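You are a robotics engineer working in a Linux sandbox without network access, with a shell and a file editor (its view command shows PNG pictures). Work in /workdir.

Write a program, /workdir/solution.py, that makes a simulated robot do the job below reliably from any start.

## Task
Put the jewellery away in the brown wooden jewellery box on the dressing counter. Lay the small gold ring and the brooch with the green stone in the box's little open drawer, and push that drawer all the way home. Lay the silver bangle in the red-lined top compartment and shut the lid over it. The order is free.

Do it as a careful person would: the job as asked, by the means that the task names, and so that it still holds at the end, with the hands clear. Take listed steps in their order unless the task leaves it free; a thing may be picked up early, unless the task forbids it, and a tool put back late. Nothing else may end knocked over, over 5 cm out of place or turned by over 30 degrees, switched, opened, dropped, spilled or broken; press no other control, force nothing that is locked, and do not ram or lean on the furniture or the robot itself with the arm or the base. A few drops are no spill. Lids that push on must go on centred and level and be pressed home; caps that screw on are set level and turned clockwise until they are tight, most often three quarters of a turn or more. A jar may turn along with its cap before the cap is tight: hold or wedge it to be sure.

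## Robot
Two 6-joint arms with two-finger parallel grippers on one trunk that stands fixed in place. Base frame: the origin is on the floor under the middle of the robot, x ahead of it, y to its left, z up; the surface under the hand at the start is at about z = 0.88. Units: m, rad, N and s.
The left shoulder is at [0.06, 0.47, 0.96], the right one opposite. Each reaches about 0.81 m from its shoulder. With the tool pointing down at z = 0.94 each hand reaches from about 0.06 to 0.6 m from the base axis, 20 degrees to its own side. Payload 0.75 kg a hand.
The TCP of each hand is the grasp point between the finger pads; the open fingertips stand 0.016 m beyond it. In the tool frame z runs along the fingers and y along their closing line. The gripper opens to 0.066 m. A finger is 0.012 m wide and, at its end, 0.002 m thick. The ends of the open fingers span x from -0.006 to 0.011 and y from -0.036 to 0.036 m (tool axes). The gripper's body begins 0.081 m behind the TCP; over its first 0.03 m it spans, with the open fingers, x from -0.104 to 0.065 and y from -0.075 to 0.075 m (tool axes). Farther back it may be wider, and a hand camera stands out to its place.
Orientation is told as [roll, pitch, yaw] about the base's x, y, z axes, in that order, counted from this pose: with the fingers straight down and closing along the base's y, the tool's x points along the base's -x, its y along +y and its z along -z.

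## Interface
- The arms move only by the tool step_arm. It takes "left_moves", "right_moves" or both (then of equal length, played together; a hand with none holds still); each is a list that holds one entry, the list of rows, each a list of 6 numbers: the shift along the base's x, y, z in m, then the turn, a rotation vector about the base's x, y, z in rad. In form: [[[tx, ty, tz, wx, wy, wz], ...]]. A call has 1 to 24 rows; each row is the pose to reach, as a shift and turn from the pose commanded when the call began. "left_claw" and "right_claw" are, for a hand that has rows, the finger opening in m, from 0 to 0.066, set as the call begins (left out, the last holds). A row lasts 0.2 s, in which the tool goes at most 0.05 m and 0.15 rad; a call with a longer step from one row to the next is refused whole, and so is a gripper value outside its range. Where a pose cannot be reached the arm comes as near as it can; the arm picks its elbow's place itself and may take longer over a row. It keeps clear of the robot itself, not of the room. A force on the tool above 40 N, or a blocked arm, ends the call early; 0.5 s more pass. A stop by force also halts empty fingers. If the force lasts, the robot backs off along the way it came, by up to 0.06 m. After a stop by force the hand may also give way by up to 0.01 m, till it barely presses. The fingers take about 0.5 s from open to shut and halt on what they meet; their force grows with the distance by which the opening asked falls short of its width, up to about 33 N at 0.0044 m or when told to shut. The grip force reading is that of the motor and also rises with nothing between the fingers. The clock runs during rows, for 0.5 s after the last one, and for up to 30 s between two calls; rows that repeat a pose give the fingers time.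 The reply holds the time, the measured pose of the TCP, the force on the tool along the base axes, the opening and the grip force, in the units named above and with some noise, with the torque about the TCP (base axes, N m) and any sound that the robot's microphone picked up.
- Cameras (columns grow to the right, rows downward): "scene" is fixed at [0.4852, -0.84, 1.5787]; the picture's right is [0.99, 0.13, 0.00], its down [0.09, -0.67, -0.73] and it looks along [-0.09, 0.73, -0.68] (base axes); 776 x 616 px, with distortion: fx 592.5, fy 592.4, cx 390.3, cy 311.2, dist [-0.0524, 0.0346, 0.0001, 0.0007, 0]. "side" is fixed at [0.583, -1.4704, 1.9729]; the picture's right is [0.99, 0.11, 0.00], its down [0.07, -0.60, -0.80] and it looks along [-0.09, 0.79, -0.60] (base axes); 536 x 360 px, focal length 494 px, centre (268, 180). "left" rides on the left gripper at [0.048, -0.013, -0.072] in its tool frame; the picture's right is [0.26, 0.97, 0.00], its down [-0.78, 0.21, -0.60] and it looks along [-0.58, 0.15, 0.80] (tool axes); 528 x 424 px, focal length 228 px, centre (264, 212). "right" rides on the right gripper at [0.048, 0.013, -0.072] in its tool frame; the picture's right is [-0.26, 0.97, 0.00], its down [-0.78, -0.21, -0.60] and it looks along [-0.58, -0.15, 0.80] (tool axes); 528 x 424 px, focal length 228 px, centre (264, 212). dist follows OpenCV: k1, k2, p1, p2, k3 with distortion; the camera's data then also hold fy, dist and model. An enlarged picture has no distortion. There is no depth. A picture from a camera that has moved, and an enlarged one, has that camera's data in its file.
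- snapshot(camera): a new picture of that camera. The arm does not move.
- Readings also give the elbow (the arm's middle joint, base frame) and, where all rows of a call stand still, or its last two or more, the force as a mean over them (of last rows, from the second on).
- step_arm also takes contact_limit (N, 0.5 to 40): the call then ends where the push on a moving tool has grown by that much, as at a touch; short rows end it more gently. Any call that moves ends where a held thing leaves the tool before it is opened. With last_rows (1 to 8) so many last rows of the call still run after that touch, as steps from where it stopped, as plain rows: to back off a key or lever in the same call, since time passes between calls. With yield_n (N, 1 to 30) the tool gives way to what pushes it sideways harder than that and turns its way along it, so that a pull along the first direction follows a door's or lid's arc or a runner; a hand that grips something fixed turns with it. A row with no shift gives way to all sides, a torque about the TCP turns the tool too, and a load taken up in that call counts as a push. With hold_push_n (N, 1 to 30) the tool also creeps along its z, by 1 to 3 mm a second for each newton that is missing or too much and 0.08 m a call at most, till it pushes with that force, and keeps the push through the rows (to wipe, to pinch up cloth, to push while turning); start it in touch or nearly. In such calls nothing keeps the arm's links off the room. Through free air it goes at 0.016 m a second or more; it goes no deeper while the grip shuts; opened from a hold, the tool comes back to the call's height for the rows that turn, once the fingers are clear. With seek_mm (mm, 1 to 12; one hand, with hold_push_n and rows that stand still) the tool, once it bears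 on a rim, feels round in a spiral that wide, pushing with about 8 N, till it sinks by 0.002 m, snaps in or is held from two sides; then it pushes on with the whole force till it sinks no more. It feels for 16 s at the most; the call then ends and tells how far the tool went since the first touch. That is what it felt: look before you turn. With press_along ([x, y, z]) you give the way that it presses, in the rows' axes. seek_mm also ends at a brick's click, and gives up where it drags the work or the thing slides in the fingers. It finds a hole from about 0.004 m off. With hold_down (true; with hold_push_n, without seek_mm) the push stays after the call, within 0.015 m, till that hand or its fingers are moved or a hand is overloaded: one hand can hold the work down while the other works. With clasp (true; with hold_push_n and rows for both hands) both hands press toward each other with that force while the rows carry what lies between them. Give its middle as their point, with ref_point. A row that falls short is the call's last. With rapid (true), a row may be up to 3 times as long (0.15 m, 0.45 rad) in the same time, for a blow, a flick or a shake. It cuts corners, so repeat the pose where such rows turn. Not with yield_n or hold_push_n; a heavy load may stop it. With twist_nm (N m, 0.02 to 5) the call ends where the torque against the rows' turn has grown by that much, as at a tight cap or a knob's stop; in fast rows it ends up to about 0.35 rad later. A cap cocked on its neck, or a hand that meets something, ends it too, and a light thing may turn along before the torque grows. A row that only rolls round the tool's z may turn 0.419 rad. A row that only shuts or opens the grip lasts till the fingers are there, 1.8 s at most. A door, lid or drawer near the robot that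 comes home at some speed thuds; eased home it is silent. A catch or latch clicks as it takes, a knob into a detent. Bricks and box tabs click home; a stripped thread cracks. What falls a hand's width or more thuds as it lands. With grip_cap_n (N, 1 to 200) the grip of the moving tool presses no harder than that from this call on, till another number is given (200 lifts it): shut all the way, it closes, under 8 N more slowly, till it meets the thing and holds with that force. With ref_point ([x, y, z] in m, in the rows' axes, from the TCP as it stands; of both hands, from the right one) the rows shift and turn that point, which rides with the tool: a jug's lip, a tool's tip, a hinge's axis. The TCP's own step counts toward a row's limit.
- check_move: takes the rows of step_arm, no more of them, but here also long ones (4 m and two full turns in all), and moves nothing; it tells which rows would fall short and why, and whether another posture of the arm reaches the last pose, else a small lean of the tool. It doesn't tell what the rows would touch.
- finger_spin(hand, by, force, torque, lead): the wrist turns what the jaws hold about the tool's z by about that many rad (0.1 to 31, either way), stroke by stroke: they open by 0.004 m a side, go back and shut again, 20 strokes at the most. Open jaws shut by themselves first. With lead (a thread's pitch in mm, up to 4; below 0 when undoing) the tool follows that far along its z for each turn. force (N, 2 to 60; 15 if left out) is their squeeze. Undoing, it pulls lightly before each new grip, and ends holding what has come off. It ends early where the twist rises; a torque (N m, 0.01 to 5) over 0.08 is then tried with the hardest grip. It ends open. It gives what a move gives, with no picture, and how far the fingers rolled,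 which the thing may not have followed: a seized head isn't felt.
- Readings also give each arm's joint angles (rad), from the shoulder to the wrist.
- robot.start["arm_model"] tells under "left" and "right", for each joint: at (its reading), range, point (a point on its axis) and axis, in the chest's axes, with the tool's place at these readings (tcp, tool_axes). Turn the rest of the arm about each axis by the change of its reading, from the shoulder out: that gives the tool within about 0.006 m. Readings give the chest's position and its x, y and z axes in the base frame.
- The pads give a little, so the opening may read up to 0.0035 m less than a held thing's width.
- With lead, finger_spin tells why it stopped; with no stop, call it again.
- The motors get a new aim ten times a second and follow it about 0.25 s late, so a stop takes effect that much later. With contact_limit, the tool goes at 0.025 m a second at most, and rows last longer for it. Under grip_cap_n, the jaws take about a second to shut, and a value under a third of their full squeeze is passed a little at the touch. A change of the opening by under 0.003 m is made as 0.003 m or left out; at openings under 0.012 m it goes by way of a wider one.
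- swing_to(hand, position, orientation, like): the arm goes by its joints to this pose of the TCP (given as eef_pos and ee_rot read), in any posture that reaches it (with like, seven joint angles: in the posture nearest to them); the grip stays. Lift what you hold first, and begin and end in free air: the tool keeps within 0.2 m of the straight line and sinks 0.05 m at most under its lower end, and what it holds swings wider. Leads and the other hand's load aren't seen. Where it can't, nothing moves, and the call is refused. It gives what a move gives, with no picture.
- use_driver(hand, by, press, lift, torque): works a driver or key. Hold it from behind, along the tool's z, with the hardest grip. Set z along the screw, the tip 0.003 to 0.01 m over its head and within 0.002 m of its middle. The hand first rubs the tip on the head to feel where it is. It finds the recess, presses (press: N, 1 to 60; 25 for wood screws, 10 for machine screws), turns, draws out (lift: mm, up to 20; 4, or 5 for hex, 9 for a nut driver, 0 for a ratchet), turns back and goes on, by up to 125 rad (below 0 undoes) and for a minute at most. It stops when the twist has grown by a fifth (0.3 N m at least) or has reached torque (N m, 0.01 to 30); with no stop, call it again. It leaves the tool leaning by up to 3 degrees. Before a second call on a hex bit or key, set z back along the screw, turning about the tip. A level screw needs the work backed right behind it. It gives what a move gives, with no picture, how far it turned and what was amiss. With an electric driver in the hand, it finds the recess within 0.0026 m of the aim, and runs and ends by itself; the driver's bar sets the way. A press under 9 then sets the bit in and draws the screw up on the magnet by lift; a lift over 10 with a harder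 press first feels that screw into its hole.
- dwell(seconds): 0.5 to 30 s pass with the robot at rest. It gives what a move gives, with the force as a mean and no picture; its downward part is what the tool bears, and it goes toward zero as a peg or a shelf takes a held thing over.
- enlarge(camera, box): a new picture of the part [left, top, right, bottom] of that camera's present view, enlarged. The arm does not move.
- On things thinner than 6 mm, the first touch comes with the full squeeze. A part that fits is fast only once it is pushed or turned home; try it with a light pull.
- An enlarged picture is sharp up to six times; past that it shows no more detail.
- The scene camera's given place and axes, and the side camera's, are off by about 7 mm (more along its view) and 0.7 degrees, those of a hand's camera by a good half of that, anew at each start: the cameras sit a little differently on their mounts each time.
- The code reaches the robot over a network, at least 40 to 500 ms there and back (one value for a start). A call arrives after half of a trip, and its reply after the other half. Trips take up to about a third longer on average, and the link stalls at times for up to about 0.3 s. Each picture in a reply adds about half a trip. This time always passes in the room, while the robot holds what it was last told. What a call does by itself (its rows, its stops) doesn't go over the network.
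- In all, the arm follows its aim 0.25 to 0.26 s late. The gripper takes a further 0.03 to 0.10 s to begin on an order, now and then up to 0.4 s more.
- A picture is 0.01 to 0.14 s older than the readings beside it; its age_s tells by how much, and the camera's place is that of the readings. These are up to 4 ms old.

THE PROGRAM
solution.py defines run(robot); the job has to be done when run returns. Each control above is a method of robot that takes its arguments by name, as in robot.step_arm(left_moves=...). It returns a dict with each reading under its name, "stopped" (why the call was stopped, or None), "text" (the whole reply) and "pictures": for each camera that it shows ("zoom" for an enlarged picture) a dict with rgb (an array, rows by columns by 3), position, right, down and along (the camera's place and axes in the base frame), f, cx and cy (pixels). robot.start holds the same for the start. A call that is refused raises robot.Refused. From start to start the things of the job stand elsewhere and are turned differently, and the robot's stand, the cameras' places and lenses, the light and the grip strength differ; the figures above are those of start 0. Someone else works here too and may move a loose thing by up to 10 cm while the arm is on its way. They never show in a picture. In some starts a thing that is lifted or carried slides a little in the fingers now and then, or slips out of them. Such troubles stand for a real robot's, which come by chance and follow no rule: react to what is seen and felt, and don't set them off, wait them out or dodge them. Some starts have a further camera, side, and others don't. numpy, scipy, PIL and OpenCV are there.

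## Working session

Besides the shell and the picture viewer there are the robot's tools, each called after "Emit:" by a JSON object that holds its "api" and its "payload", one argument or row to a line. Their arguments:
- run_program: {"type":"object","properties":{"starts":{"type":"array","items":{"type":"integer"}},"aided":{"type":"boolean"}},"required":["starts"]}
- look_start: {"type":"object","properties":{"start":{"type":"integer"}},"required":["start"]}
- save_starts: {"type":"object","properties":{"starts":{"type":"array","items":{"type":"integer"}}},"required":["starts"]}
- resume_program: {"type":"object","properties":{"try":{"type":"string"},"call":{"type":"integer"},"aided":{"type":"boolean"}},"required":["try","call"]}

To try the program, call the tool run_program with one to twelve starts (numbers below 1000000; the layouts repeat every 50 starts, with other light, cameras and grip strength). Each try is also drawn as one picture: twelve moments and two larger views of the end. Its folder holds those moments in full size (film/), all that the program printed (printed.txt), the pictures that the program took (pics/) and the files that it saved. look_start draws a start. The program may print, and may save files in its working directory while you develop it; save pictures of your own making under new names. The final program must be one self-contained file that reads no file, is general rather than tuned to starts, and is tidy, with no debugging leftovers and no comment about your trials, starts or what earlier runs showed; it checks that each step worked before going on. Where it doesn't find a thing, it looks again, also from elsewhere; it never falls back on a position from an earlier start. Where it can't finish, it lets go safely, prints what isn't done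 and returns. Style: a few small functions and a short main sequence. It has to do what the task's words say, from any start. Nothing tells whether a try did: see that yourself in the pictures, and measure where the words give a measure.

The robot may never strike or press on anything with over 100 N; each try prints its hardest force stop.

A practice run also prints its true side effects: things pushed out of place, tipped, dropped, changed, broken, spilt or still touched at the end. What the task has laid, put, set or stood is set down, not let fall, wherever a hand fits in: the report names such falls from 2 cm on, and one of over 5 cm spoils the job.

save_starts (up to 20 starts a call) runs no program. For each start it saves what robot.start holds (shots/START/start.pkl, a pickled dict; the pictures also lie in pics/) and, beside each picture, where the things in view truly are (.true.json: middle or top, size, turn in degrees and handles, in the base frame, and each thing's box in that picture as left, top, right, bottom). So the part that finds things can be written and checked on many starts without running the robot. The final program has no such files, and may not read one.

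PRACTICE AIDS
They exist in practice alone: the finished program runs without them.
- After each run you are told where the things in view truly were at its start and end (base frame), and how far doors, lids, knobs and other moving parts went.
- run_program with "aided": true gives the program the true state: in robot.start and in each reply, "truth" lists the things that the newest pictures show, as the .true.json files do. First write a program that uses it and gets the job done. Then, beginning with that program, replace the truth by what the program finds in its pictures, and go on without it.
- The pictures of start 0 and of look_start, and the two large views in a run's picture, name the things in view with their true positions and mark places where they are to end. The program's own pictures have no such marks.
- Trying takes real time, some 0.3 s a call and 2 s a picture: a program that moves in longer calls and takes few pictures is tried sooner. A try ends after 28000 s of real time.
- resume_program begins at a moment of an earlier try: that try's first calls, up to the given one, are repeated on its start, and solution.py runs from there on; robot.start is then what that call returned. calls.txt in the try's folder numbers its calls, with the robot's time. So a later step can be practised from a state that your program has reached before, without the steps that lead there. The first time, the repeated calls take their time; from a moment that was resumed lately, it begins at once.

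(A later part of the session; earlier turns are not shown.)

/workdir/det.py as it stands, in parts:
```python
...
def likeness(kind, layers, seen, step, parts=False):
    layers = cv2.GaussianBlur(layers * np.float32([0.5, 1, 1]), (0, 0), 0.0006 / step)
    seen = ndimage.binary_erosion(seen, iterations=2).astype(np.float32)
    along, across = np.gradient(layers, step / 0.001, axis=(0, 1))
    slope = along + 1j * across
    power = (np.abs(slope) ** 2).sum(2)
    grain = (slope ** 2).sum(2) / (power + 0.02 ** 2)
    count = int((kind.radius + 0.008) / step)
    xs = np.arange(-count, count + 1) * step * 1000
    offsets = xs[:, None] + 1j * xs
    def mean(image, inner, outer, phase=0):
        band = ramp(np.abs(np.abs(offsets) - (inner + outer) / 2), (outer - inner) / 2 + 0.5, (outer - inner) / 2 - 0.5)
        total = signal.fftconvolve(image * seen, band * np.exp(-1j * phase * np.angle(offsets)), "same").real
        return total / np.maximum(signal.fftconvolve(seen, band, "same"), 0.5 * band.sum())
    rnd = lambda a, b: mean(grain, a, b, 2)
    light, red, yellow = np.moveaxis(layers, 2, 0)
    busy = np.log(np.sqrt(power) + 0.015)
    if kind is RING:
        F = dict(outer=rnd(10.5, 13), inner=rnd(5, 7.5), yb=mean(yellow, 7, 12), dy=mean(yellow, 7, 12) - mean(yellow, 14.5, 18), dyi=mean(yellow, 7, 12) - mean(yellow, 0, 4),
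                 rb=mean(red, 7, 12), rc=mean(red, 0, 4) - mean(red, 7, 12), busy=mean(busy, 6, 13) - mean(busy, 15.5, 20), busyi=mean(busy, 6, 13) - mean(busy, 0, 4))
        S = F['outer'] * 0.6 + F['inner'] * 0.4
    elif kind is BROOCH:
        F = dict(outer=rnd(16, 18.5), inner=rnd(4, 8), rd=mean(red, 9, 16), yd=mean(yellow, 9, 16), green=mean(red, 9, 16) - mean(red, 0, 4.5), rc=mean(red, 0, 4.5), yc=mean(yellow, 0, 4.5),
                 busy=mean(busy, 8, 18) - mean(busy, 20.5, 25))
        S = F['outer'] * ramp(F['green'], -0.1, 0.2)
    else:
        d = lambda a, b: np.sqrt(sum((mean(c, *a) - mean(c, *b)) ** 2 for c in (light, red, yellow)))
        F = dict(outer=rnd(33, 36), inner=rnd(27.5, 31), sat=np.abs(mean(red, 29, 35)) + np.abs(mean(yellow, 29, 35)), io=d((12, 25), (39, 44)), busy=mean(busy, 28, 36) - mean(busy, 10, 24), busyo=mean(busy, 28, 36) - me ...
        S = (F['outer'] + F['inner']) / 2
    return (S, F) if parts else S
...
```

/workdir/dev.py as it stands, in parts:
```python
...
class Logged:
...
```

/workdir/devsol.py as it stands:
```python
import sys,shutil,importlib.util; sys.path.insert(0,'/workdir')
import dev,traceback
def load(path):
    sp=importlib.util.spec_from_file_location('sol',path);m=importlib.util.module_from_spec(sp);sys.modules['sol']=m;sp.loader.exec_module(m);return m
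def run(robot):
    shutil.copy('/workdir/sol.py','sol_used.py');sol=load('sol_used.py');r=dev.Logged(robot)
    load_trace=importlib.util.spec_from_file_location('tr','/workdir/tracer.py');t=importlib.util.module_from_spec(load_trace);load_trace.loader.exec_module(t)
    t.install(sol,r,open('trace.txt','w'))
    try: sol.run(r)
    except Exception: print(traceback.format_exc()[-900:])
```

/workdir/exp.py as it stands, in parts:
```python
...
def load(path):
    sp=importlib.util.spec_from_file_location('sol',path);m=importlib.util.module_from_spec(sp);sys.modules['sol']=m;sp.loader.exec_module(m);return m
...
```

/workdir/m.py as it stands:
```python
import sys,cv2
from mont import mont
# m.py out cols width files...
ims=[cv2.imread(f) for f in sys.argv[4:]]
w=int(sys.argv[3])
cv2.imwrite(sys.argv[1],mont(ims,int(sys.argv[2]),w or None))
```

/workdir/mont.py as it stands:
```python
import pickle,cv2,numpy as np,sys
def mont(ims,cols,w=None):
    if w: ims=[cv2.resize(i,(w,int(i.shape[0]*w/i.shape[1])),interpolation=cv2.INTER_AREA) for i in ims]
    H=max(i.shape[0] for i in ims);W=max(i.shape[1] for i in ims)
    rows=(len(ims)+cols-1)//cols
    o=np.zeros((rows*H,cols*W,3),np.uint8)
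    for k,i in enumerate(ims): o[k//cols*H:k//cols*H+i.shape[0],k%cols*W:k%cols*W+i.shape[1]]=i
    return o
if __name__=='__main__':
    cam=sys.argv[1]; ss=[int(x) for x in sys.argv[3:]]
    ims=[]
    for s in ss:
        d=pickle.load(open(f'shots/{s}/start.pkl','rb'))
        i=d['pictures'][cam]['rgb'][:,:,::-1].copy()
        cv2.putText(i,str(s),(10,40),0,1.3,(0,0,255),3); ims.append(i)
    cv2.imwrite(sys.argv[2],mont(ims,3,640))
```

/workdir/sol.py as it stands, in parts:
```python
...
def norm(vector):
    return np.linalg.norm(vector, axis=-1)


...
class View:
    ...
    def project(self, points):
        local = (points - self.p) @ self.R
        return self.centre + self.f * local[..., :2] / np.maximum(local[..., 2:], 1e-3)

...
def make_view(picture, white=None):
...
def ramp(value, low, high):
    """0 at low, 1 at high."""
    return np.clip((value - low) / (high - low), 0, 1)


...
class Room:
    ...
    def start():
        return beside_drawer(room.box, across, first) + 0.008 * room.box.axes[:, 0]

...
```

```bash
cd /workdir; cat > det2.py <<'E'
import pickle,numpy as np
rows=pickle.load(open('data_shots.pk','rb'))+pickle.load(open('data_runs.pk','rb'))
np.set_printoptions(precision=2,suppress=True,linewidth=200)
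for name in('ring','brooch','bangle'):
    for grp in('scene','hand'):
        R=[r for r in rows if r[1]==name and (r[0][0]=='scene')==(grp=='scene')]
        keys=list(R[0][5]);print(name,grp,'S',keys)
        T=np.array([[r[3]]+[r[5][k] for k in keys] for r in R if r[2] and r[3]>0.3]);F=np.array([[r[3]]+[r[5][k] for k in keys] for r in R if not r[2] and r[3]>0.38])
        print(' true',len(T));[print('  ',q,np.percentile(T,q,axis=0)) for q in(3,15,50,97)]
        print(' false',len(F));[print('  ',q,np.percentile(F,q,axis=0)) for q in(3,50,85,97) if len(F)]
E
python det2.py
```

```text
ring scene S ['outer', 'inner', 'yb', 'dy', 'dyi', 'rb', 'rc', 'busy', 'busyi']
 true 39
   3 [ 0.59  0.64  0.36  0.25  0.21  0.03  0.18 -0.17  0.91  0.24]
   15 [ 0.68  0.79  0.49  0.35  0.29  0.2   0.23 -0.12  1.07  0.51]
   50 [ 0.78  0.83  0.7   0.49  0.4   0.33  0.32 -0.08  1.45  0.81]
   97 [ 0.86  0.91  0.84  0.68  0.58  0.52  0.39 -0.03  1.73  1.23]
 false 281
   3 [ 0.43  0.39  0.3  -0.36 -0.23 -0.07 -0.1  -0.97  0.1  -0.18]
   50 [ 0.51  0.54  0.48  0.02  0.02  0.02  0.05 -0.02  0.62  1.02]
   85 [0.58 0.62 0.61 0.09 0.06 0.12 0.29 0.06 0.87 1.37]
   97 [0.72 0.7  0.89 0.45 0.17 0.21 0.5  0.13 1.06 1.53]
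ring hand S ['outer', 'inner', 'yb', 'dy', 'dyi', 'rb', 'rc', 'busy', 'busyi']
 true 67
   3 [ 0.41  0.45  0.18  0.23  0.09  0.    0.15 -0.33  0.58  0.17]
   15 [ 0.48  0.56  0.37  0.36  0.23  0.15  0.24 -0.18  1.1   0.6 ]
   50 [ 0.73  0.7   0.73  0.73  0.57  0.56  0.33 -0.05  1.76  1.03]
   97 [0.87 0.87 0.89 0.9  0.77 0.75 0.45 0.07 2.33 1.7 ]
 false 439
   3 [ 0.38  0.27  0.14 -0.47 -0.23 -0.3  -0.12 -0.92 -0.3  -0.78]
   50 [ 0.46  0.46  0.48  0.06  0.03  0.02  0.09 -0.03  0.63  0.79]
   85 [0.56 0.59 0.62 0.35 0.12 0.15 0.43 0.11 0.93 1.37]
   97 [0.73 0.85 0.94 0.55 0.28 0.27 0.77 0.84 1.23 1.61]
brooch scene S ['outer', 'inner', 'rd', 'yd', 'green', 'rc', 'yc', 'busy']
 true 38
   3 [ 0.42  0.43 -0.21  0.15  0.14  0.16 -0.7   0.12  0.48]
   15 [ 0.56  0.56 -0.09  0.23  0.21  0.21 -0.55  0.22  0.66]
   50 [ 0.66  0.68  0.26  0.37  0.34  0.42 -0.13  0.28  0.89]
   97 [0.8  0.8  0.84 0.5  0.5  1.2  0.15 0.42 1.27]
 false 33
   3 [ 0.38  0.38 -0.18 -0.44 -0.26  0.13 -0.63 -0.17 -0.8 ]
   50 [ 0.43  0.46  0.04  0.3   0.04  0.2   0.09 -0.    0.17]
   85 [0.61 0.62 0.19 0.68 0.2  0.26 0.42 0.06 0.57]
   97 [0.69 0.7  0.26 0.73 0.26 0.28 0.54 0.13 0.8 ]
brooch hand S ['outer', 'inner', 'rd', 'yd', 'green', 'rc', 'yc', 'busy']
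 true 73
   3 [ 0.41  0.42 -0.11  0.2   0.2   0.3  -0.97  0.19  0.79]
   15 [ 0.52  0.52  0.17  0.33  0.28  0.51 -0.91  0.24  0.99]
   50 [ 0.65  0.65  0.56  0.46  0.4   1.05 -0.62  0.29  1.26]
   97 [0.82 0.82 0.86 0.66 0.53 1.57 0.04 0.42 1.68]
 false 73
   3 [ 0.38  0.39 -0.2  -0.35 -0.46  0.08 -0.52 -0.34 -0.75]
   50 [0.45 0.5  0.08 0.32 0.17 0.2  0.09 0.   0.41]
   85 [0.56 0.68 0.28 0.53 0.42 0.31 0.27 0.25 0.9 ]
   97 [0.83 0.83 0.42 0.76 0.67 0.57 0.54 0.68 1.6 ]
bangle scene S ['outer', 'inner', 'sat', 'io', 'busy', 'busyo']
 true 39
   3 [0.48 0.44 0.46 0.09 0.03 0.5  0.13]
   15 [0.52 0.47 0.52 0.13 0.04 0.53 0.16]
   50 [0.59 0.61 0.58 0.18 0.08 0.72 0.38]
   97 [0.69 0.77 0.66 0.26 0.15 0.91 0.71]
 false 155
   3 [ 0.38  0.28  0.31  0.04  0.07 -0.43 -0.08]
   50 [0.41 0.4  0.44 0.19 0.42 0.54 0.46]
   85 [0.5  0.47 0.57 0.51 0.73 0.82 0.85]
   97 [0.54 0.59 0.66 0.76 0.83 0.99 1.03]
bangle hand S ['outer', 'inner', 'sat', 'io', 'busy', 'busyo']
 true 56
   3 [ 0.36  0.31  0.38  0.02  0.03 -0.55  0.18]
   15 [0.47 0.49 0.47 0.1  0.06 0.37 0.46]
   50 [0.7  0.7  0.7  0.22 0.25 0.88 0.81]
   97 [0.86 0.92 0.86 0.54 0.92 1.5  1.17]
 false 219
   3 [ 0.38  0.29  0.33  0.06  0.04 -0.47 -0.22]
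   50 [0.42 0.4  0.45 0.32 0.39 0.32 0.45]
   85 [0.48 0.48 0.55 0.66 0.79 0.84 0.83]
   97 [0.52 0.53 0.63 0.83 1.03 1.1  0.99]
```

```bash
cd /workdir; cat > det2.py <<'E'
import pickle,numpy as np
from sol import ramp
rows=pickle.load(open('data_shots.pk','rb'))+pickle.load(open('data_runs.pk','rb'))
np.set_printoptions(precision=2,suppress=True,linewidth=200)
def sc(name,F):
    if name=='ring': return ramp(.6*F['outer']+.4*F['inner'],.2,.65)*ramp(F['dy'],-.03,.15)*ramp(F['busy'],.4,1)*ramp(F['rc'],-.55,-.3)*ramp(F['yb'],.1,.22)
    if name=='brooch': return ramp(F['outer'],.15,.5)*ramp(F['green'],.05,.3)*ramp(F['rc'],.25,.1)*ramp(F['yc'],0,.12)*ramp(F['rd'],.03,.15)*ramp(F['busy'],.2,.7)
    return ramp(min(F['outer'],F['inner']),.25,.6)*ramp(F['sat'],.8,.55)*ramp(F['busy'],0.1,.5)*(1-.5*ramp(F['io'],.2,.6))
for name in('ring','brooch','bangle'):
    for grp in('scene','hand'):
        R=[(sc(name,r[5]),r) for r in rows if r[1]==name and (r[0][0]=='scene')==(grp=='scene')]
        R.sort(key=lambda x:x[0]);print('==',name,grp,list(R[0][1][5]))
        f=lambda s,r:print('  ',r[2],'%.2f'%s,r[0],'d %.2f'%r[6],(r[7][:2]*1000).round(),np.array(list(r[5].values())))
        for s,r in [x for x in R if x[1][2]][:4 if grp=='scene' else 8]: f(s,r)
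        for s,r in [x for x in R if not x[1][2] and np.linalg.norm(x[1][7])>0.032][-4:]: f(s,r)
E
python det2.py
```

```text
== ring scene ['outer', 'inner', 'yb', 'dy', 'dyi', 'rb', 'rc', 'busy', 'busyi']
   True 0.01 ('scene', 16) d 1.27 [ 23. -14.] [ 0.58  0.6   0.23  0.09  0.01  0.21 -0.54  0.78 -0.11]
   True 0.60 ('scene', 18) d 1.17 [-2. -1.] [0.63 0.24 0.41 0.25 0.02 0.29 0.08 0.99 0.71]
   True 0.83 ('scene', 27) d 1.50 [ 2. 14.] [ 0.82  0.41  0.28  0.22  0.1   0.22 -0.05  0.9   0.56]
   True 0.85 ('scene', 21) d 1.08 [-4. 11.] [ 0.78  0.35  0.44  0.33  0.15  0.33 -0.05  0.96  0.49]
   False 0.08 ('scene', 1) d 0.94 [ 235. -319.] [ 0.41  0.56  0.23  0.02  0.22  0.51 -0.21  0.73  0.65]
   False 0.40 ('scene', 20) d 1.17 [ 383. -347.] [ 0.45  0.42  0.29  0.15 -0.02  0.16 -0.09  0.86  0.15]
   False 0.71 ('scene', 12) d 1.26 [  2. -36.] [ 0.75  0.18  0.37  0.3   0.04  0.31 -0.05  1.15  0.11]
   False 0.73 ('scene', 23) d 1.41 [ 32. 472.] [ 0.67  0.79  0.19  0.17 -0.46  0.12  0.23  1.28 -0.1 ]
== ring hand ['outer', 'inner', 'yb', 'dy', 'dyi', 'rb', 'rc', 'busy', 'busyi']
   True 0.00 ('right', 12) d 0.47 [ -8. -22.] [ 0.54  0.69  0.4   0.14  0.16  0.31 -0.76  0.67  0.16]
   True 0.00 ('right', 38) d 0.53 [-24. -12.] [ 0.57  0.73  0.31  0.11 -0.    0.21 -0.56  0.36  0.06]
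   True 0.00 ('14', 98) d 0.11 [-1.  0.] [0.48 0.37 0.87 0.51 0.21 0.34 0.11 0.28 1.01]
   True 0.07 ('22', 205) d 0.29 [-2. -1.] [ 0.54  0.32  0.37 -0.01  0.    0.2  -0.    1.17  0.9 ]
   True 0.15 ('0', 114) d 0.10 [-1. -0.] [0.56 0.18 0.84 0.42 0.17 0.34 0.04 0.59 0.56]
   True 0.21 ('14', 101) d 0.11 [-2.  0.] [0.45 0.49 0.84 0.53 0.21 0.37 0.05 0.61 0.95]
   True 0.26 ('right', 31) d 0.45 [  2. -14.] [0.57 0.08 0.23 0.12 0.08 0.23 0.   0.88 0.22]
   True 0.30 ('22', 211) d 0.28 [-2.  1.] [0.57 0.41 0.29 0.05 0.   0.15 0.07 1.17 0.96]
   False 0.39 ('right', 29) d 0.46 [ 98. 566.] [ 0.44  0.52  0.84  0.55 -0.3   0.36 -0.17  0.79  0.89]
   False 0.39 ('left', 21) d 0.44 [  15. -425.] [ 0.43  0.46  0.22  0.12 -0.2   0.21  0.13  0.92  1.07]
   False 0.42 ('right', 16) d 0.45 [ 16. -30.] [0.56 0.13 0.3  0.17 0.1  0.31 0.   1.24 0.65]
   False 0.46 ('14', 98) d 0.15 [  18. -102.] [ 0.49  0.58  0.24  0.08  0.05  0.16 -0.02  1.08 -1.58]
== brooch scene ['outer', 'inner', 'rd', 'yd', 'green', 'rc', 'yc', 'busy']
   True 0.07 ('scene', 18) d 1.13 [ 1. -1.] [ 0.35 -0.35  0.27  0.32  0.1   0.17  0.51  0.76]
   True 0.15 ('scene', 16) d 1.26 [-1. 15.] [0.38 0.19 0.26 0.24 0.19 0.07 0.31 0.41]
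   True 0.21 ('scene', 21) d 1.06 [-4. 10.] [ 0.42 -0.24  0.3   0.26  0.19  0.12  0.29  0.47]
   True 0.31 ('scene', 38) d 1.33 [4. 7.] [0.57 0.31 0.28 0.24 0.22 0.06 0.06 0.67]
   False 0.19 ('scene', 16) d 1.06 [ 135. -264.] [0.46 0.17 0.32 0.18 0.22 0.1  0.08 0.42]
   False 0.23 ('scene', 12) d 1.24 [  5. -33.] [ 0.45 -0.07  0.28  0.23  0.21  0.06  0.26  0.4 ]
   False 0.23 ('scene', 1) d 1.12 [ -25. -123.] [ 0.3  -0.01  0.36  0.04  0.23  0.14  0.18  0.7 ]
   False 0.25 ('scene', 26) d 1.08 [-150. -469.] [0.44 0.15 0.26 0.22 0.14 0.12 0.13 0.68]
== brooch hand ['outer', 'inner', 'rd', 'yd', 'green', 'rc', 'yc', 'busy']
   True 0.00 ('22', 15) d 0.16 [12.  9.] [ 0.42 -0.    0.13  0.08  0.13 -0.   -0.    1.7 ]
   True 0.54 ('14', 109) d 0.28 [-1.  0.] [ 0.67  0.27  0.17  0.18  0.18 -0.01  0.18  0.92]
   True 0.68 ('right', 21) d 0.45 [16. -4.] [ 0.39  0.02  0.36  0.29  0.47 -0.11  0.36  1.2 ]
   True 0.72 ('14', 62) d 0.10 [0. 2.] [ 0.4   0.34  0.43  0.25  1.07 -0.64  0.35  1.34]
   True 0.80 ('0', 77) d 0.10 [-1. -3.] [ 0.43  0.78  0.62  0.53  1.58 -0.96  0.27  0.93]
   True 0.83 ('14', 60) d 0.10 [0. 2.] [ 0.44  0.35  0.43  0.25  1.14 -0.7   0.35  1.52]
   True 0.84 ('22', 121) d 0.11 [2. 3.] [ 0.44  0.43  0.61  0.34  1.36 -0.75  0.35  0.79]
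   True 0.88 ('0', 73) d 0.10 [-2. -2.] [ 0.46  0.78  0.57  0.5   1.57 -1.    0.27  0.98]
   False 0.87 ('right', 34) d 0.53 [-41. -17.] [ 0.45 -0.07  0.34  0.25  0.49 -0.15  0.33  0.92]
   False 0.92 ('right', 38) d 0.53 [-45.  19.] [ 0.53 -0.08  0.28  0.28  0.3  -0.02  0.39  0.66]
   False 1.00 ('right', 8) d 0.46 [-30. -18.] [ 0.79  0.16  0.53  0.49  0.57 -0.04  0.4   1.08]
   False 1.00 ('right', 37) d 0.54 [-53.   7.] [ 0.53  0.6   0.34  0.32  0.64 -0.31  0.29  0.97]
== bangle scene ['outer', 'inner', 'sat', 'io', 'busy', 'busyo']
   True 0.36 ('scene', 27) d 1.55 [ 2. 16.] [0.51 0.4  0.13 0.13 0.43 0.22]
   True 0.44 ('scene', 23) d 1.10 [ -2. -17.] [0.4  0.64 0.13 0.16 0.53 0.24]
   True 0.54 ('scene', 16) d 1.35 [-6. 21.] [0.44 0.62 0.16 0.08 0.56 0.04]
   True 0.56 ('scene', 38) d 1.42 [ 3. 20.] [0.45 0.65 0.16 0.11 0.53 0.21]
   False 0.48 ('scene', 15) d 1.39 [352.  42.] [0.42 0.46 0.03 0.03 0.72 0.4 ]
   False 0.53 ('scene', 31) d 1.21 [351. 188.] [0.43 0.44 0.04 0.09 0.89 0.59]
   False 0.57 ('scene', 6) d 1.39 [-218. -552.] [0.56 0.54 0.25 0.45 1.06 0.11]
   False 0.65 ('scene', 34) d 1.08 [-198.  103.] [0.48 0.49 0.14 0.13 0.65 0.04]
== bangle hand ['outer', 'inner', 'sat', 'io', 'busy', 'busyo']
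   True 0.00 ('right', 9) d 0.49 [-30.   2.] [0.23 0.39 0.21 0.2  0.4  0.32]
   True 0.00 ('0', 77) d 0.17 [-5. -5.] [ 0.49  0.38  0.56  0.3  -0.07  0.46]
   True 0.00 ('14', 60) d 0.13 [-1.  0.] [ 0.5   0.44  0.18  1.09 -0.64  0.9 ]
   True 0.00 ('22', 56) d 0.11 [0. 1.] [ 0.69  0.61  0.02  0.89 -0.24  0.98]
   True 0.00 ('22', 195) d 0.19 [1. 2.] [ 0.55  0.52  0.3   0.88 -0.51  0.62]
   True 0.00 ('22', 197) d 0.18 [3. 5.] [ 0.46  0.45  0.4   0.97 -0.8   0.57]
   True 0.03 ('22', 124) d 0.18 [11.  8.] [0.31 0.65 0.72 0.45 0.35 0.66]
   True 0.06 ('right', 29) d 0.52 [-17. -21.] [0.3  0.28 0.18 0.28 0.46 0.09]
   False 0.56 ('22', 144) d 0.07 [-210.  360.] [0.48 0.48 0.45 0.24 0.45 0.45]
   False 0.56 ('right', 22) d 0.45 [219. 470.] [0.49 0.47 0.23 0.28 0.88 0.45]
   False 0.59 ('right', 26) d 0.48 [-30.  11.] [0.53 0.46 0.21 0.09 0.84 0.52]
   False 0.61 ('right', 13) d 0.59 [-105.   27.] [0.47 0.46 0.2  0.14 0.52 0.43]
```

```bash
cd /workdir; sed -i 's|    rnd = lambda a, b: mean(grain, a, b, 2)|    sharp = grain ** 2 / (np.abs(grain) + 1e-6)\n    rnd = lambda a, b: (mean(grain, a, b, 2) + 2 * mean(sharp, a, b, 4)) / 3|; s/S>0.15/S>0.1/' det.py; python det.py shots & python det.py runs; wait; cat > det2.py <<'E'
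import pickle,numpy as np
from sol import ramp
rows=pickle.load(open('data_shots.pk','rb'))+pickle.load(open('data_runs.pk','rb'))
np.set_printoptions(precision=2,suppress=True,linewidth=200)
def sc(name,F):
    if name=='ring': return ramp(.7*F['outer']+.3*F['inner'],.12,.5)*ramp(F['dy'],-.15,.15)*ramp(F['busy'],.3,1)*ramp(F['rc'],-.55,-.3)*ramp(F['yb'],.1,.22)*ramp(F['dyi'],-.3,-.05)
    if name=='brooch': return ramp(F['outer'],.1,.4)*ramp(F['green'],.05,.25)*ramp(F['rc'],.25,.1)*ramp(F['yc'],0,.12)*ramp(F['rd'],.03,.15)*ramp(F['busy'],.2,.7)
    return ramp(min(F['outer'],F['inner']),.15,.5)*ramp(F['sat'],.8,.55)*(1-.5*ramp(F['io'],.2,.6))
for name in('ring','brooch','bangle'):
    for grp in('scene','hand'):
        R=[(sc(name,r[5]),r) for r in rows if r[1]==name and (r[0][0]=='scene')==(grp=='scene')]
        R.sort(key=lambda x:x[0]);print('==',name,grp,list(R[0][1][5]))
        f=lambda s,r:print('  ',r[2],'%.2f'%s,r[0],'d %.2f'%r[6],(r[7][:2]*1000).round(),np.array(list(r[5].values())))
        for s,r in [x for x in R if x[1][2] and (grp=='scene' or x[1][6]<.4)][:4 if grp=='scene' else 8]: f(s,r)
        for s,r in [x for x in R if not x[1][2] and np.linalg.norm(x[1][7])>(0.06 if x[1][0][0] in('left','right') else 0.032)][-3:]: f(s,r)
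E
python det2.py
```

```text
== ring scene ['outer', 'inner', 'yb', 'dy', 'dyi', 'rb', 'rc', 'busy', 'busyi']
   True 0.00 ('scene', 16) d 1.27 [ 21. -14.] [ 0.39  0.44  0.24  0.1   0.01  0.22 -0.58  0.73 -0.13]
   True 0.82 ('scene', 21) d 1.08 [-4. 11.] [ 0.57  0.17  0.44  0.33  0.15  0.33 -0.05  0.96  0.49]
   True 0.84 ('scene', 11) d 1.10 [23.  1.] [ 0.59  0.09  0.42  0.33  0.17  0.28 -0.08  1.23  0.44]
   True 0.85 ('scene', 27) d 1.50 [ 2. 14.] [ 0.7   0.15  0.28  0.22  0.1   0.22 -0.05  0.9   0.56]
   False 0.18 ('scene', 1) d 1.14 [ 29. -38.] [0.35 0.13 0.5  0.19 0.03 0.48 0.04 0.58 0.08]
   False 0.27 ('scene', 20) d 1.17 [ 383. -346.] [ 0.34  0.12  0.26  0.13 -0.09  0.15 -0.06  0.88 -0.01]
   False 0.69 ('scene', 12) d 1.26 [  2. -36.] [ 0.5   0.1   0.37  0.3   0.04  0.31 -0.05  1.15  0.11]
== ring hand ['outer', 'inner', 'yb', 'dy', 'dyi', 'rb', 'rc', 'busy', 'busyi']
   True 0.19 ('22', 205) d 0.29 [-1. -1.] [ 0.36  0.15  0.35 -0.03 -0.02  0.19  0.02  1.13  0.91]
   True 0.26 ('14', 101) d 0.11 [-2.  0.] [0.32 0.39 0.84 0.53 0.21 0.37 0.05 0.61 0.95]
   True 0.41 ('14', 98) d 0.10 [2. 0.] [0.46 0.24 0.89 0.5  0.16 0.37 0.11 0.7  0.74]
   True 0.43 ('22', 211) d 0.28 [-1.  1.] [ 0.45  0.23  0.27  0.03 -0.02  0.14  0.08  1.16  1.  ]
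   True 0.47 ('0', 143) d 0.29 [ 1. -0.] [ 0.34  0.31  0.3   0.1   0.12  0.18 -0.05  1.33  1.18]
   True 0.51 ('0', 118) d 0.10 [-1. -1.] [0.46 0.06 0.89 0.52 0.13 0.37 0.11 0.91 0.18]
   True 0.55 ('0', 128) d 0.28 [-0. -2.] [ 0.39  0.32  0.23  0.1   0.09  0.14 -0.06  1.25  1.  ]
   True 0.59 ('0', 133) d 0.28 [-0. -1.] [ 0.39  0.38  0.23  0.1   0.09  0.14 -0.07  1.2   0.98]
   False 0.29 ('0', 34) d 0.12 [ 34. -25.] [ 0.23  0.22  0.32  0.15 -0.04  0.28  0.06  1.11  0.19]
   False 0.31 ('14', 98) d 0.15 [  17. -102.] [ 0.26  0.34  0.23  0.07  0.19  0.15 -0.12  1.13 -1.75]
   False 0.42 ('right', 7) d 0.46 [116. 481.] [ 0.34  0.38  1.03  0.64  0.15  0.23 -0.09  0.79 -0.25]
== brooch scene ['outer', 'inner', 'rd', 'yd', 'green', 'rc', 'yc', 'busy']
   True 0.21 ('scene', 16) d 1.26 [-4. 21.] [ 0.27  0.09  0.22  0.19  0.42 -0.2   0.27  0.39]
   True 0.28 ('scene', 12) d 1.24 [  0. -30.] [ 0.31 -0.02  0.25  0.2   0.29 -0.05  0.27  0.41]
   True 0.33 ('scene', 18) d 1.13 [-5.  2.] [ 0.26  0.38  0.27  0.27  0.69 -0.42  0.31  0.52]
   True 0.39 ('scene', 38) d 1.33 [4. 7.] [0.46 0.01 0.28 0.24 0.22 0.06 0.06 0.67]
   False 0.18 ('scene', 15) d 1.13 [ 326. -220.] [0.31 0.08 0.44 0.47 0.36 0.09 0.12 0.33]
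   False 0.20 ('scene', 1) d 1.12 [ -26. -123.] [ 0.35 -0.08  0.4   0.02  0.21  0.19  0.18  0.57]
   False 0.26 ('scene', 26) d 1.08 [-150. -469.] [0.31 0.17 0.26 0.22 0.14 0.12 0.13 0.68]
== brooch hand ['outer', 'inner', 'rd', 'yd', 'green', 'rc', 'yc', 'busy']
   True 0.00 ('22', 15) d 0.16 [12.  8.] [ 0.4  -0.    0.13  0.07  0.13 -0.   -0.    1.71]
   True 0.49 ('22', 245) d 0.17 [8. 7.] [ 0.25  0.74  0.59  0.27  1.37 -0.78  0.21  1.47]
   True 0.64 ('14', 62) d 0.10 [1. 1.] [ 0.29  0.37  0.44  0.24  1.17 -0.74  0.34  1.31]
   True 0.67 ('14', 109) d 0.28 [-1.  0.] [ 0.56  0.19  0.17  0.18  0.18 -0.01  0.18  0.92]
   True 0.79 ('0', 143) d 0.29 [1. 2.] [ 0.34  0.82  0.42  0.4   1.29 -0.87  0.22  0.98]
   True 0.83 ('0', 77) d 0.10 [-2. -4.] [ 0.35  0.57  0.63  0.56  1.65 -1.02  0.29  0.75]
   True 0.83 ('22', 121) d 0.10 [-1.  1.] [ 0.35 -0.13  0.44  0.3   0.59 -0.15  0.22  0.87]
   True 0.84 ('14', 60) d 0.10 [2. 1.] [ 0.35  0.65  0.45  0.26  1.32 -0.87  0.35  1.42]
   False 0.30 ('22', 15) d 0.17 [ 26. -21.] [0.41 0.04 0.31 0.16 0.21 0.1  0.04 1.09]
   False 0.30 ('14', 47) d 0.20 [  18. -111.] [0.4  0.04 0.21 0.17 0.14 0.07 0.08 0.68]
   False 0.43 ('14', 62) d 0.11 [-24.  58.] [ 0.37 -0.12  0.38  0.44  0.22  0.16  0.11  0.82]
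== bangle scene ['outer', 'inner', 'sat', 'io', 'busy', 'busyo']
   True 0.44 ('scene', 27) d 1.56 [ 2. 17.] [0.42 0.3  0.12 0.14 0.44 0.18]
   True 0.48 ('scene', 16) d 1.36 [-5. 23.] [ 0.32  0.49  0.14  0.1   0.5  -0.04]
   True 0.52 ('scene', 23) d 1.10 [ -2. -17.] [0.33 0.51 0.13 0.16 0.53 0.24]
   True 0.52 ('scene', 11) d 1.16 [21.  6.] [0.37 0.33 0.18 0.14 0.44 0.26]
   False 0.54 ('scene', 34) d 1.08 [-198.  103.] [0.34 0.37 0.14 0.13 0.65 0.04]
   False 0.59 ('scene', 26) d 1.07 [-144. -592.] [ 0.55  0.44  0.35  0.43 -0.17  0.95]
   False 0.62 ('scene', 38) d 1.00 [-201. -616.] [0.45 0.37 0.23 0.11 0.64 0.49]
== bangle hand ['outer', 'inner', 'sat', 'io', 'busy', 'busyo']
   True 0.03 ('14', 62) d 0.11 [-1.  1.] [ 0.3   0.17  0.16  1.03 -0.49  0.84]
   True 0.04 ('22', 124) d 0.17 [5. 3.] [0.45 0.17 0.48 0.37 0.25 0.49]
   True 0.06 ('14', 98) d 0.18 [-7. -3.] [ 0.24  0.19  0.33  1.18 -1.2   0.65]
   True 0.09 ('0', 114) d 0.19 [-3. -2.] [ 0.31  0.22  0.2   1.29 -0.83  0.85]
   True 0.17 ('0', 77) d 0.17 [-5. -5.] [ 0.39  0.22  0.56  0.3  -0.07  0.46]
   True 0.31 ('22', 197) d 0.18 [1. 3.] [ 0.37  0.37  0.36  0.97 -0.81  0.56]
   True 0.37 ('14', 60) d 0.13 [-1.  0.] [ 0.43  0.41  0.18  1.09 -0.64  0.9 ]
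   True 0.43 ('0', 73) d 0.18 [-3. -5.] [0.43 0.33 0.51 0.33 0.34 0.51]
   False 0.41 ('right', 37) d 0.34 [ 365. -296.] [0.47 0.29 0.14 0.11 0.23 0.66]
   False 0.44 ('left', 5) d 0.55 [-168. -944.] [0.34 0.33 0.58 0.14 0.1  0.55]
   False 0.45 ('14', 87) d 0.15 [-210.  326.] [0.34 0.31 0.15 0.16 0.24 0.97]
```

```bash
cd /workdir; cat > solution.py <<'E'
import sys; sys.path.insert(0,'/workdir')
import dev,numpy as np,time
import sol
def run(robot):
    r=dev.Logged(robot);T={t['name']:t for t in robot.start['truth']}
    c=np.array(T['ring']['centre'])+[-.015,-.02,0]
    for cam in('scene','right'):
        v=sol.make_view(robot.start['pictures'][cam]);u=v.project(c);h=0.09*v.f/np.linalg.norm(c-v.p)
        for b in([u[0]-h,u[1]-h,u[0]+h,u[1]+h],[u[0]-h/2,u[1]-h/3,u[0]+h/2,u[1]+h/3],[-20,-20,100,100],[10,10,20,20]):
            t=time.time()
            try: o=r.enlarge(camera=cam,box=[int(x) for x in b])
            except robot.Refused as e: print('refused',b,e);continue
            p=o['pictures']['zoom'];print(cam,np.round(b),p['rgb'].shape,[np.round(p[k],3).tolist() for k in('f','cx','cy','along')],list(p),round(time.time()-t,1))
        p=robot.start['pictures'][cam];print([np.round(p[k],3).tolist() for k in('f','cx','cy','along')])
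E
```

```text
(no output)
```

Emit:
{"api": "run_program", "payload": {
  "starts": [0],
  "aided": true
}}

```text
start 0: the program ran to its end; ended at 1 s after 8 calls; force stops 0; side effects: none; picture: runs/010_start0/film.png
truly, at the start (base frame, m): ring middle [0.575, -0.395, 0.887], turned 180.0 degrees; jewel box drawer top [0.35, -0.015, 0.891], turned -46.0 degrees; brooch middle [0.552, -0.357, 0.887], turned -160.0 degrees; jewellery box drawer middle [0.35, -0.015, 0.895], slid to 0.06 (shut 0.0, open 0.06); bangle middle [0.56, -0.46, 0.888], turned 180.0 degrees; jewel box top [0.396, 0.03, 0.919], turned -46.0 degrees; jewellery box lid middle [0.43, 0.063, 1.0], turned to 85.0 degrees (shut 0.0, open 85.0); gel brush middle [0.522, -0.18, 0.888], turned -178.0 degrees; heated roller middle [0.57, 0.46, 0.91], turned 180.0 degrees; jewellery box middle [0.396, 0.03, 0.914], turned -46.0 degrees; nail tip card middle [0.568, -0.14, 0.885], turned -90.0 degrees; nail gel pot middle [0.59, -0.235, 0.891], turned 180.0 degrees; heated roller set switch middle [0.624, 0.451, 0.9], slid to -0.0 (shut 0.0, open 0.012); straightener arm middle [0.635, 0.59, 0.926], turned to -0.0 degrees (shut 0.0, open 8.0); heated roller middle [0.673, 0.467, 0.95], turned 180.0 degrees; heated roller middle [0.673, 0.415, 0.95], turned 180.0 degrees
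truly, at the end (base frame, m): ring middle [0.575, -0.395, 0.887], turned 180.0 degrees; jewel box drawer top [0.35, -0.015, 0.891], turned -46.0 degrees; brooch middle [0.552, -0.357, 0.887], turned -160.0 degrees; jewellery box drawer middle [0.35, -0.015, 0.895], slid to 0.06 (shut 0.0, open 0.06); bangle middle [0.56, -0.46, 0.888], turned 180.0 degrees; jewel box top [0.396, 0.03, 0.919], turned -46.0 degrees; jewellery box lid middle [0.43, 0.063, 1.0], turned to 85.0 degrees (shut 0.0, open 85.0); gel brush middle [0.522, -0.18, 0.888], turned -178.0 degrees; heated roller middle [0.57, 0.46, 0.91], turned 180.0 degrees; jewellery box middle [0.396, 0.03, 0.914], turned -46.0 degrees; nail tip card middle [0.568, -0.14, 0.885], turned -90.0 degrees; nail gel pot middle [0.59, -0.235, 0.891], turned 180.0 degrees; heated roller set switch middle [0.624, 0.451, 0.9], slid to -0.0 (shut 0.0, open 0.012); straightener arm middle [0.635, 0.59, 0.926], turned to -0.0 degrees (shut 0.0, open 8.0); heated roller middle [0.673, 0.467, 0.95], turned 180.0 degrees; heated roller middle [0.673, 0.415, 0.95], turned 180.0 degrees
truly, parts that move: jewellery box drawer slides from 0 (shut) to 60 (open) mm: 60 at the start, 60 to 60 on the way, 60 at the end; jewellery box lid turns from 0 (shut) to 85 (open) degrees: 85 at the start, 85 to 85 on the way, 85 at the end; heated roller set switch slides from 0 (shut) to 12 (open) mm: -0 at the start, -0 to -0 on the way, -0 at the end; straightener arm turns from 0 (shut) to 8 (open) degrees: -0 at the start, -0 to -0 on the way, -0 at the end
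scene [423. 420. 554. 551.] (616, 776, 3) [2737.0, -65.0, -499.2, [-0.093, 0.727, -0.68]] ['position', 'right', 'down', 'along', 'f', 'cx', 'cy', 'age_s', 'rgb'] 1.2
scene [456. 463. 521. 507.] (616, 776, 3) [6903.9, -756.9, -1723.3, [-0.093, 0.727, -0.68]] ['position', 'right', 'down', 'along', 'f', 'cx', 'cy', 'age_s', 'rgb'] 1.0
refused [-20, -20, 100, 100] -20 is not a number from 0 to 776
scene [10 10 20 20] (616, 776, 3) [9186.2, 6207.9, 4925.3, [-0.093, 0.727, -0.68]] ['position', 'right', 'down', 'along', 'f', 'cx', 'cy', 'age_s', 'rgb'] 1.2
[592.5, 390.3, 311.2, [-0.093, 0.727, -0.68]]
right [172. 217. 251. 296.] (424, 528, 3) [1226.0, 545.8, -26.8, [0.57, -0.157, -0.806]] ['position', 'right', 'down', 'along', 'f', 'cx', 'cy', 'age_s', 'rgb'] 0.6
right [192. 244. 232. 270.] (424, 528, 3) [3092.5, 974.8, -390.5, [0.57, -0.157, -0.806]] ['position', 'right', 'down', 'along', 'f', 'cx', 'cy', 'age_s', 'rgb'] 0.6
refused [-20, -20, 100, 100] -20 is not a number from 0 to 528
right [10 10 20 20] (424, 528, 3) [3654.7, 4224.0, 3364.0, [0.57, -0.157, -0.806]] ['position', 'right', 'down', 'along', 'f', 'cx', 'cy', 'age_s', 'rgb'] 0.6
[228.4, 264.0, 212.0, [0.57, -0.156, -0.806]]
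```

```bash
cd /workdir; cp devsol.py solution.py; ls runs/010_start0/pics/*.png; python m.py v/o.png 2 560 $(ls runs/010_start0/pics/*zoom*.png | sed -n '1p;2p;4p;5p')
```

```text
runs/010_start0/pics/000_left.png
runs/010_start0/pics/000_right.png
runs/010_start0/pics/000_scene.png
runs/010_start0/pics/000_side.png
runs/010_start0/pics/001_zoom.png
runs/010_start0/pics/002_zoom.png
runs/010_start0/pics/003_zoom.png
runs/010_start0/pics/004_zoom.png
runs/010_start0/pics/005_zoom.png
runs/010_start0/pics/006_zoom.png
```

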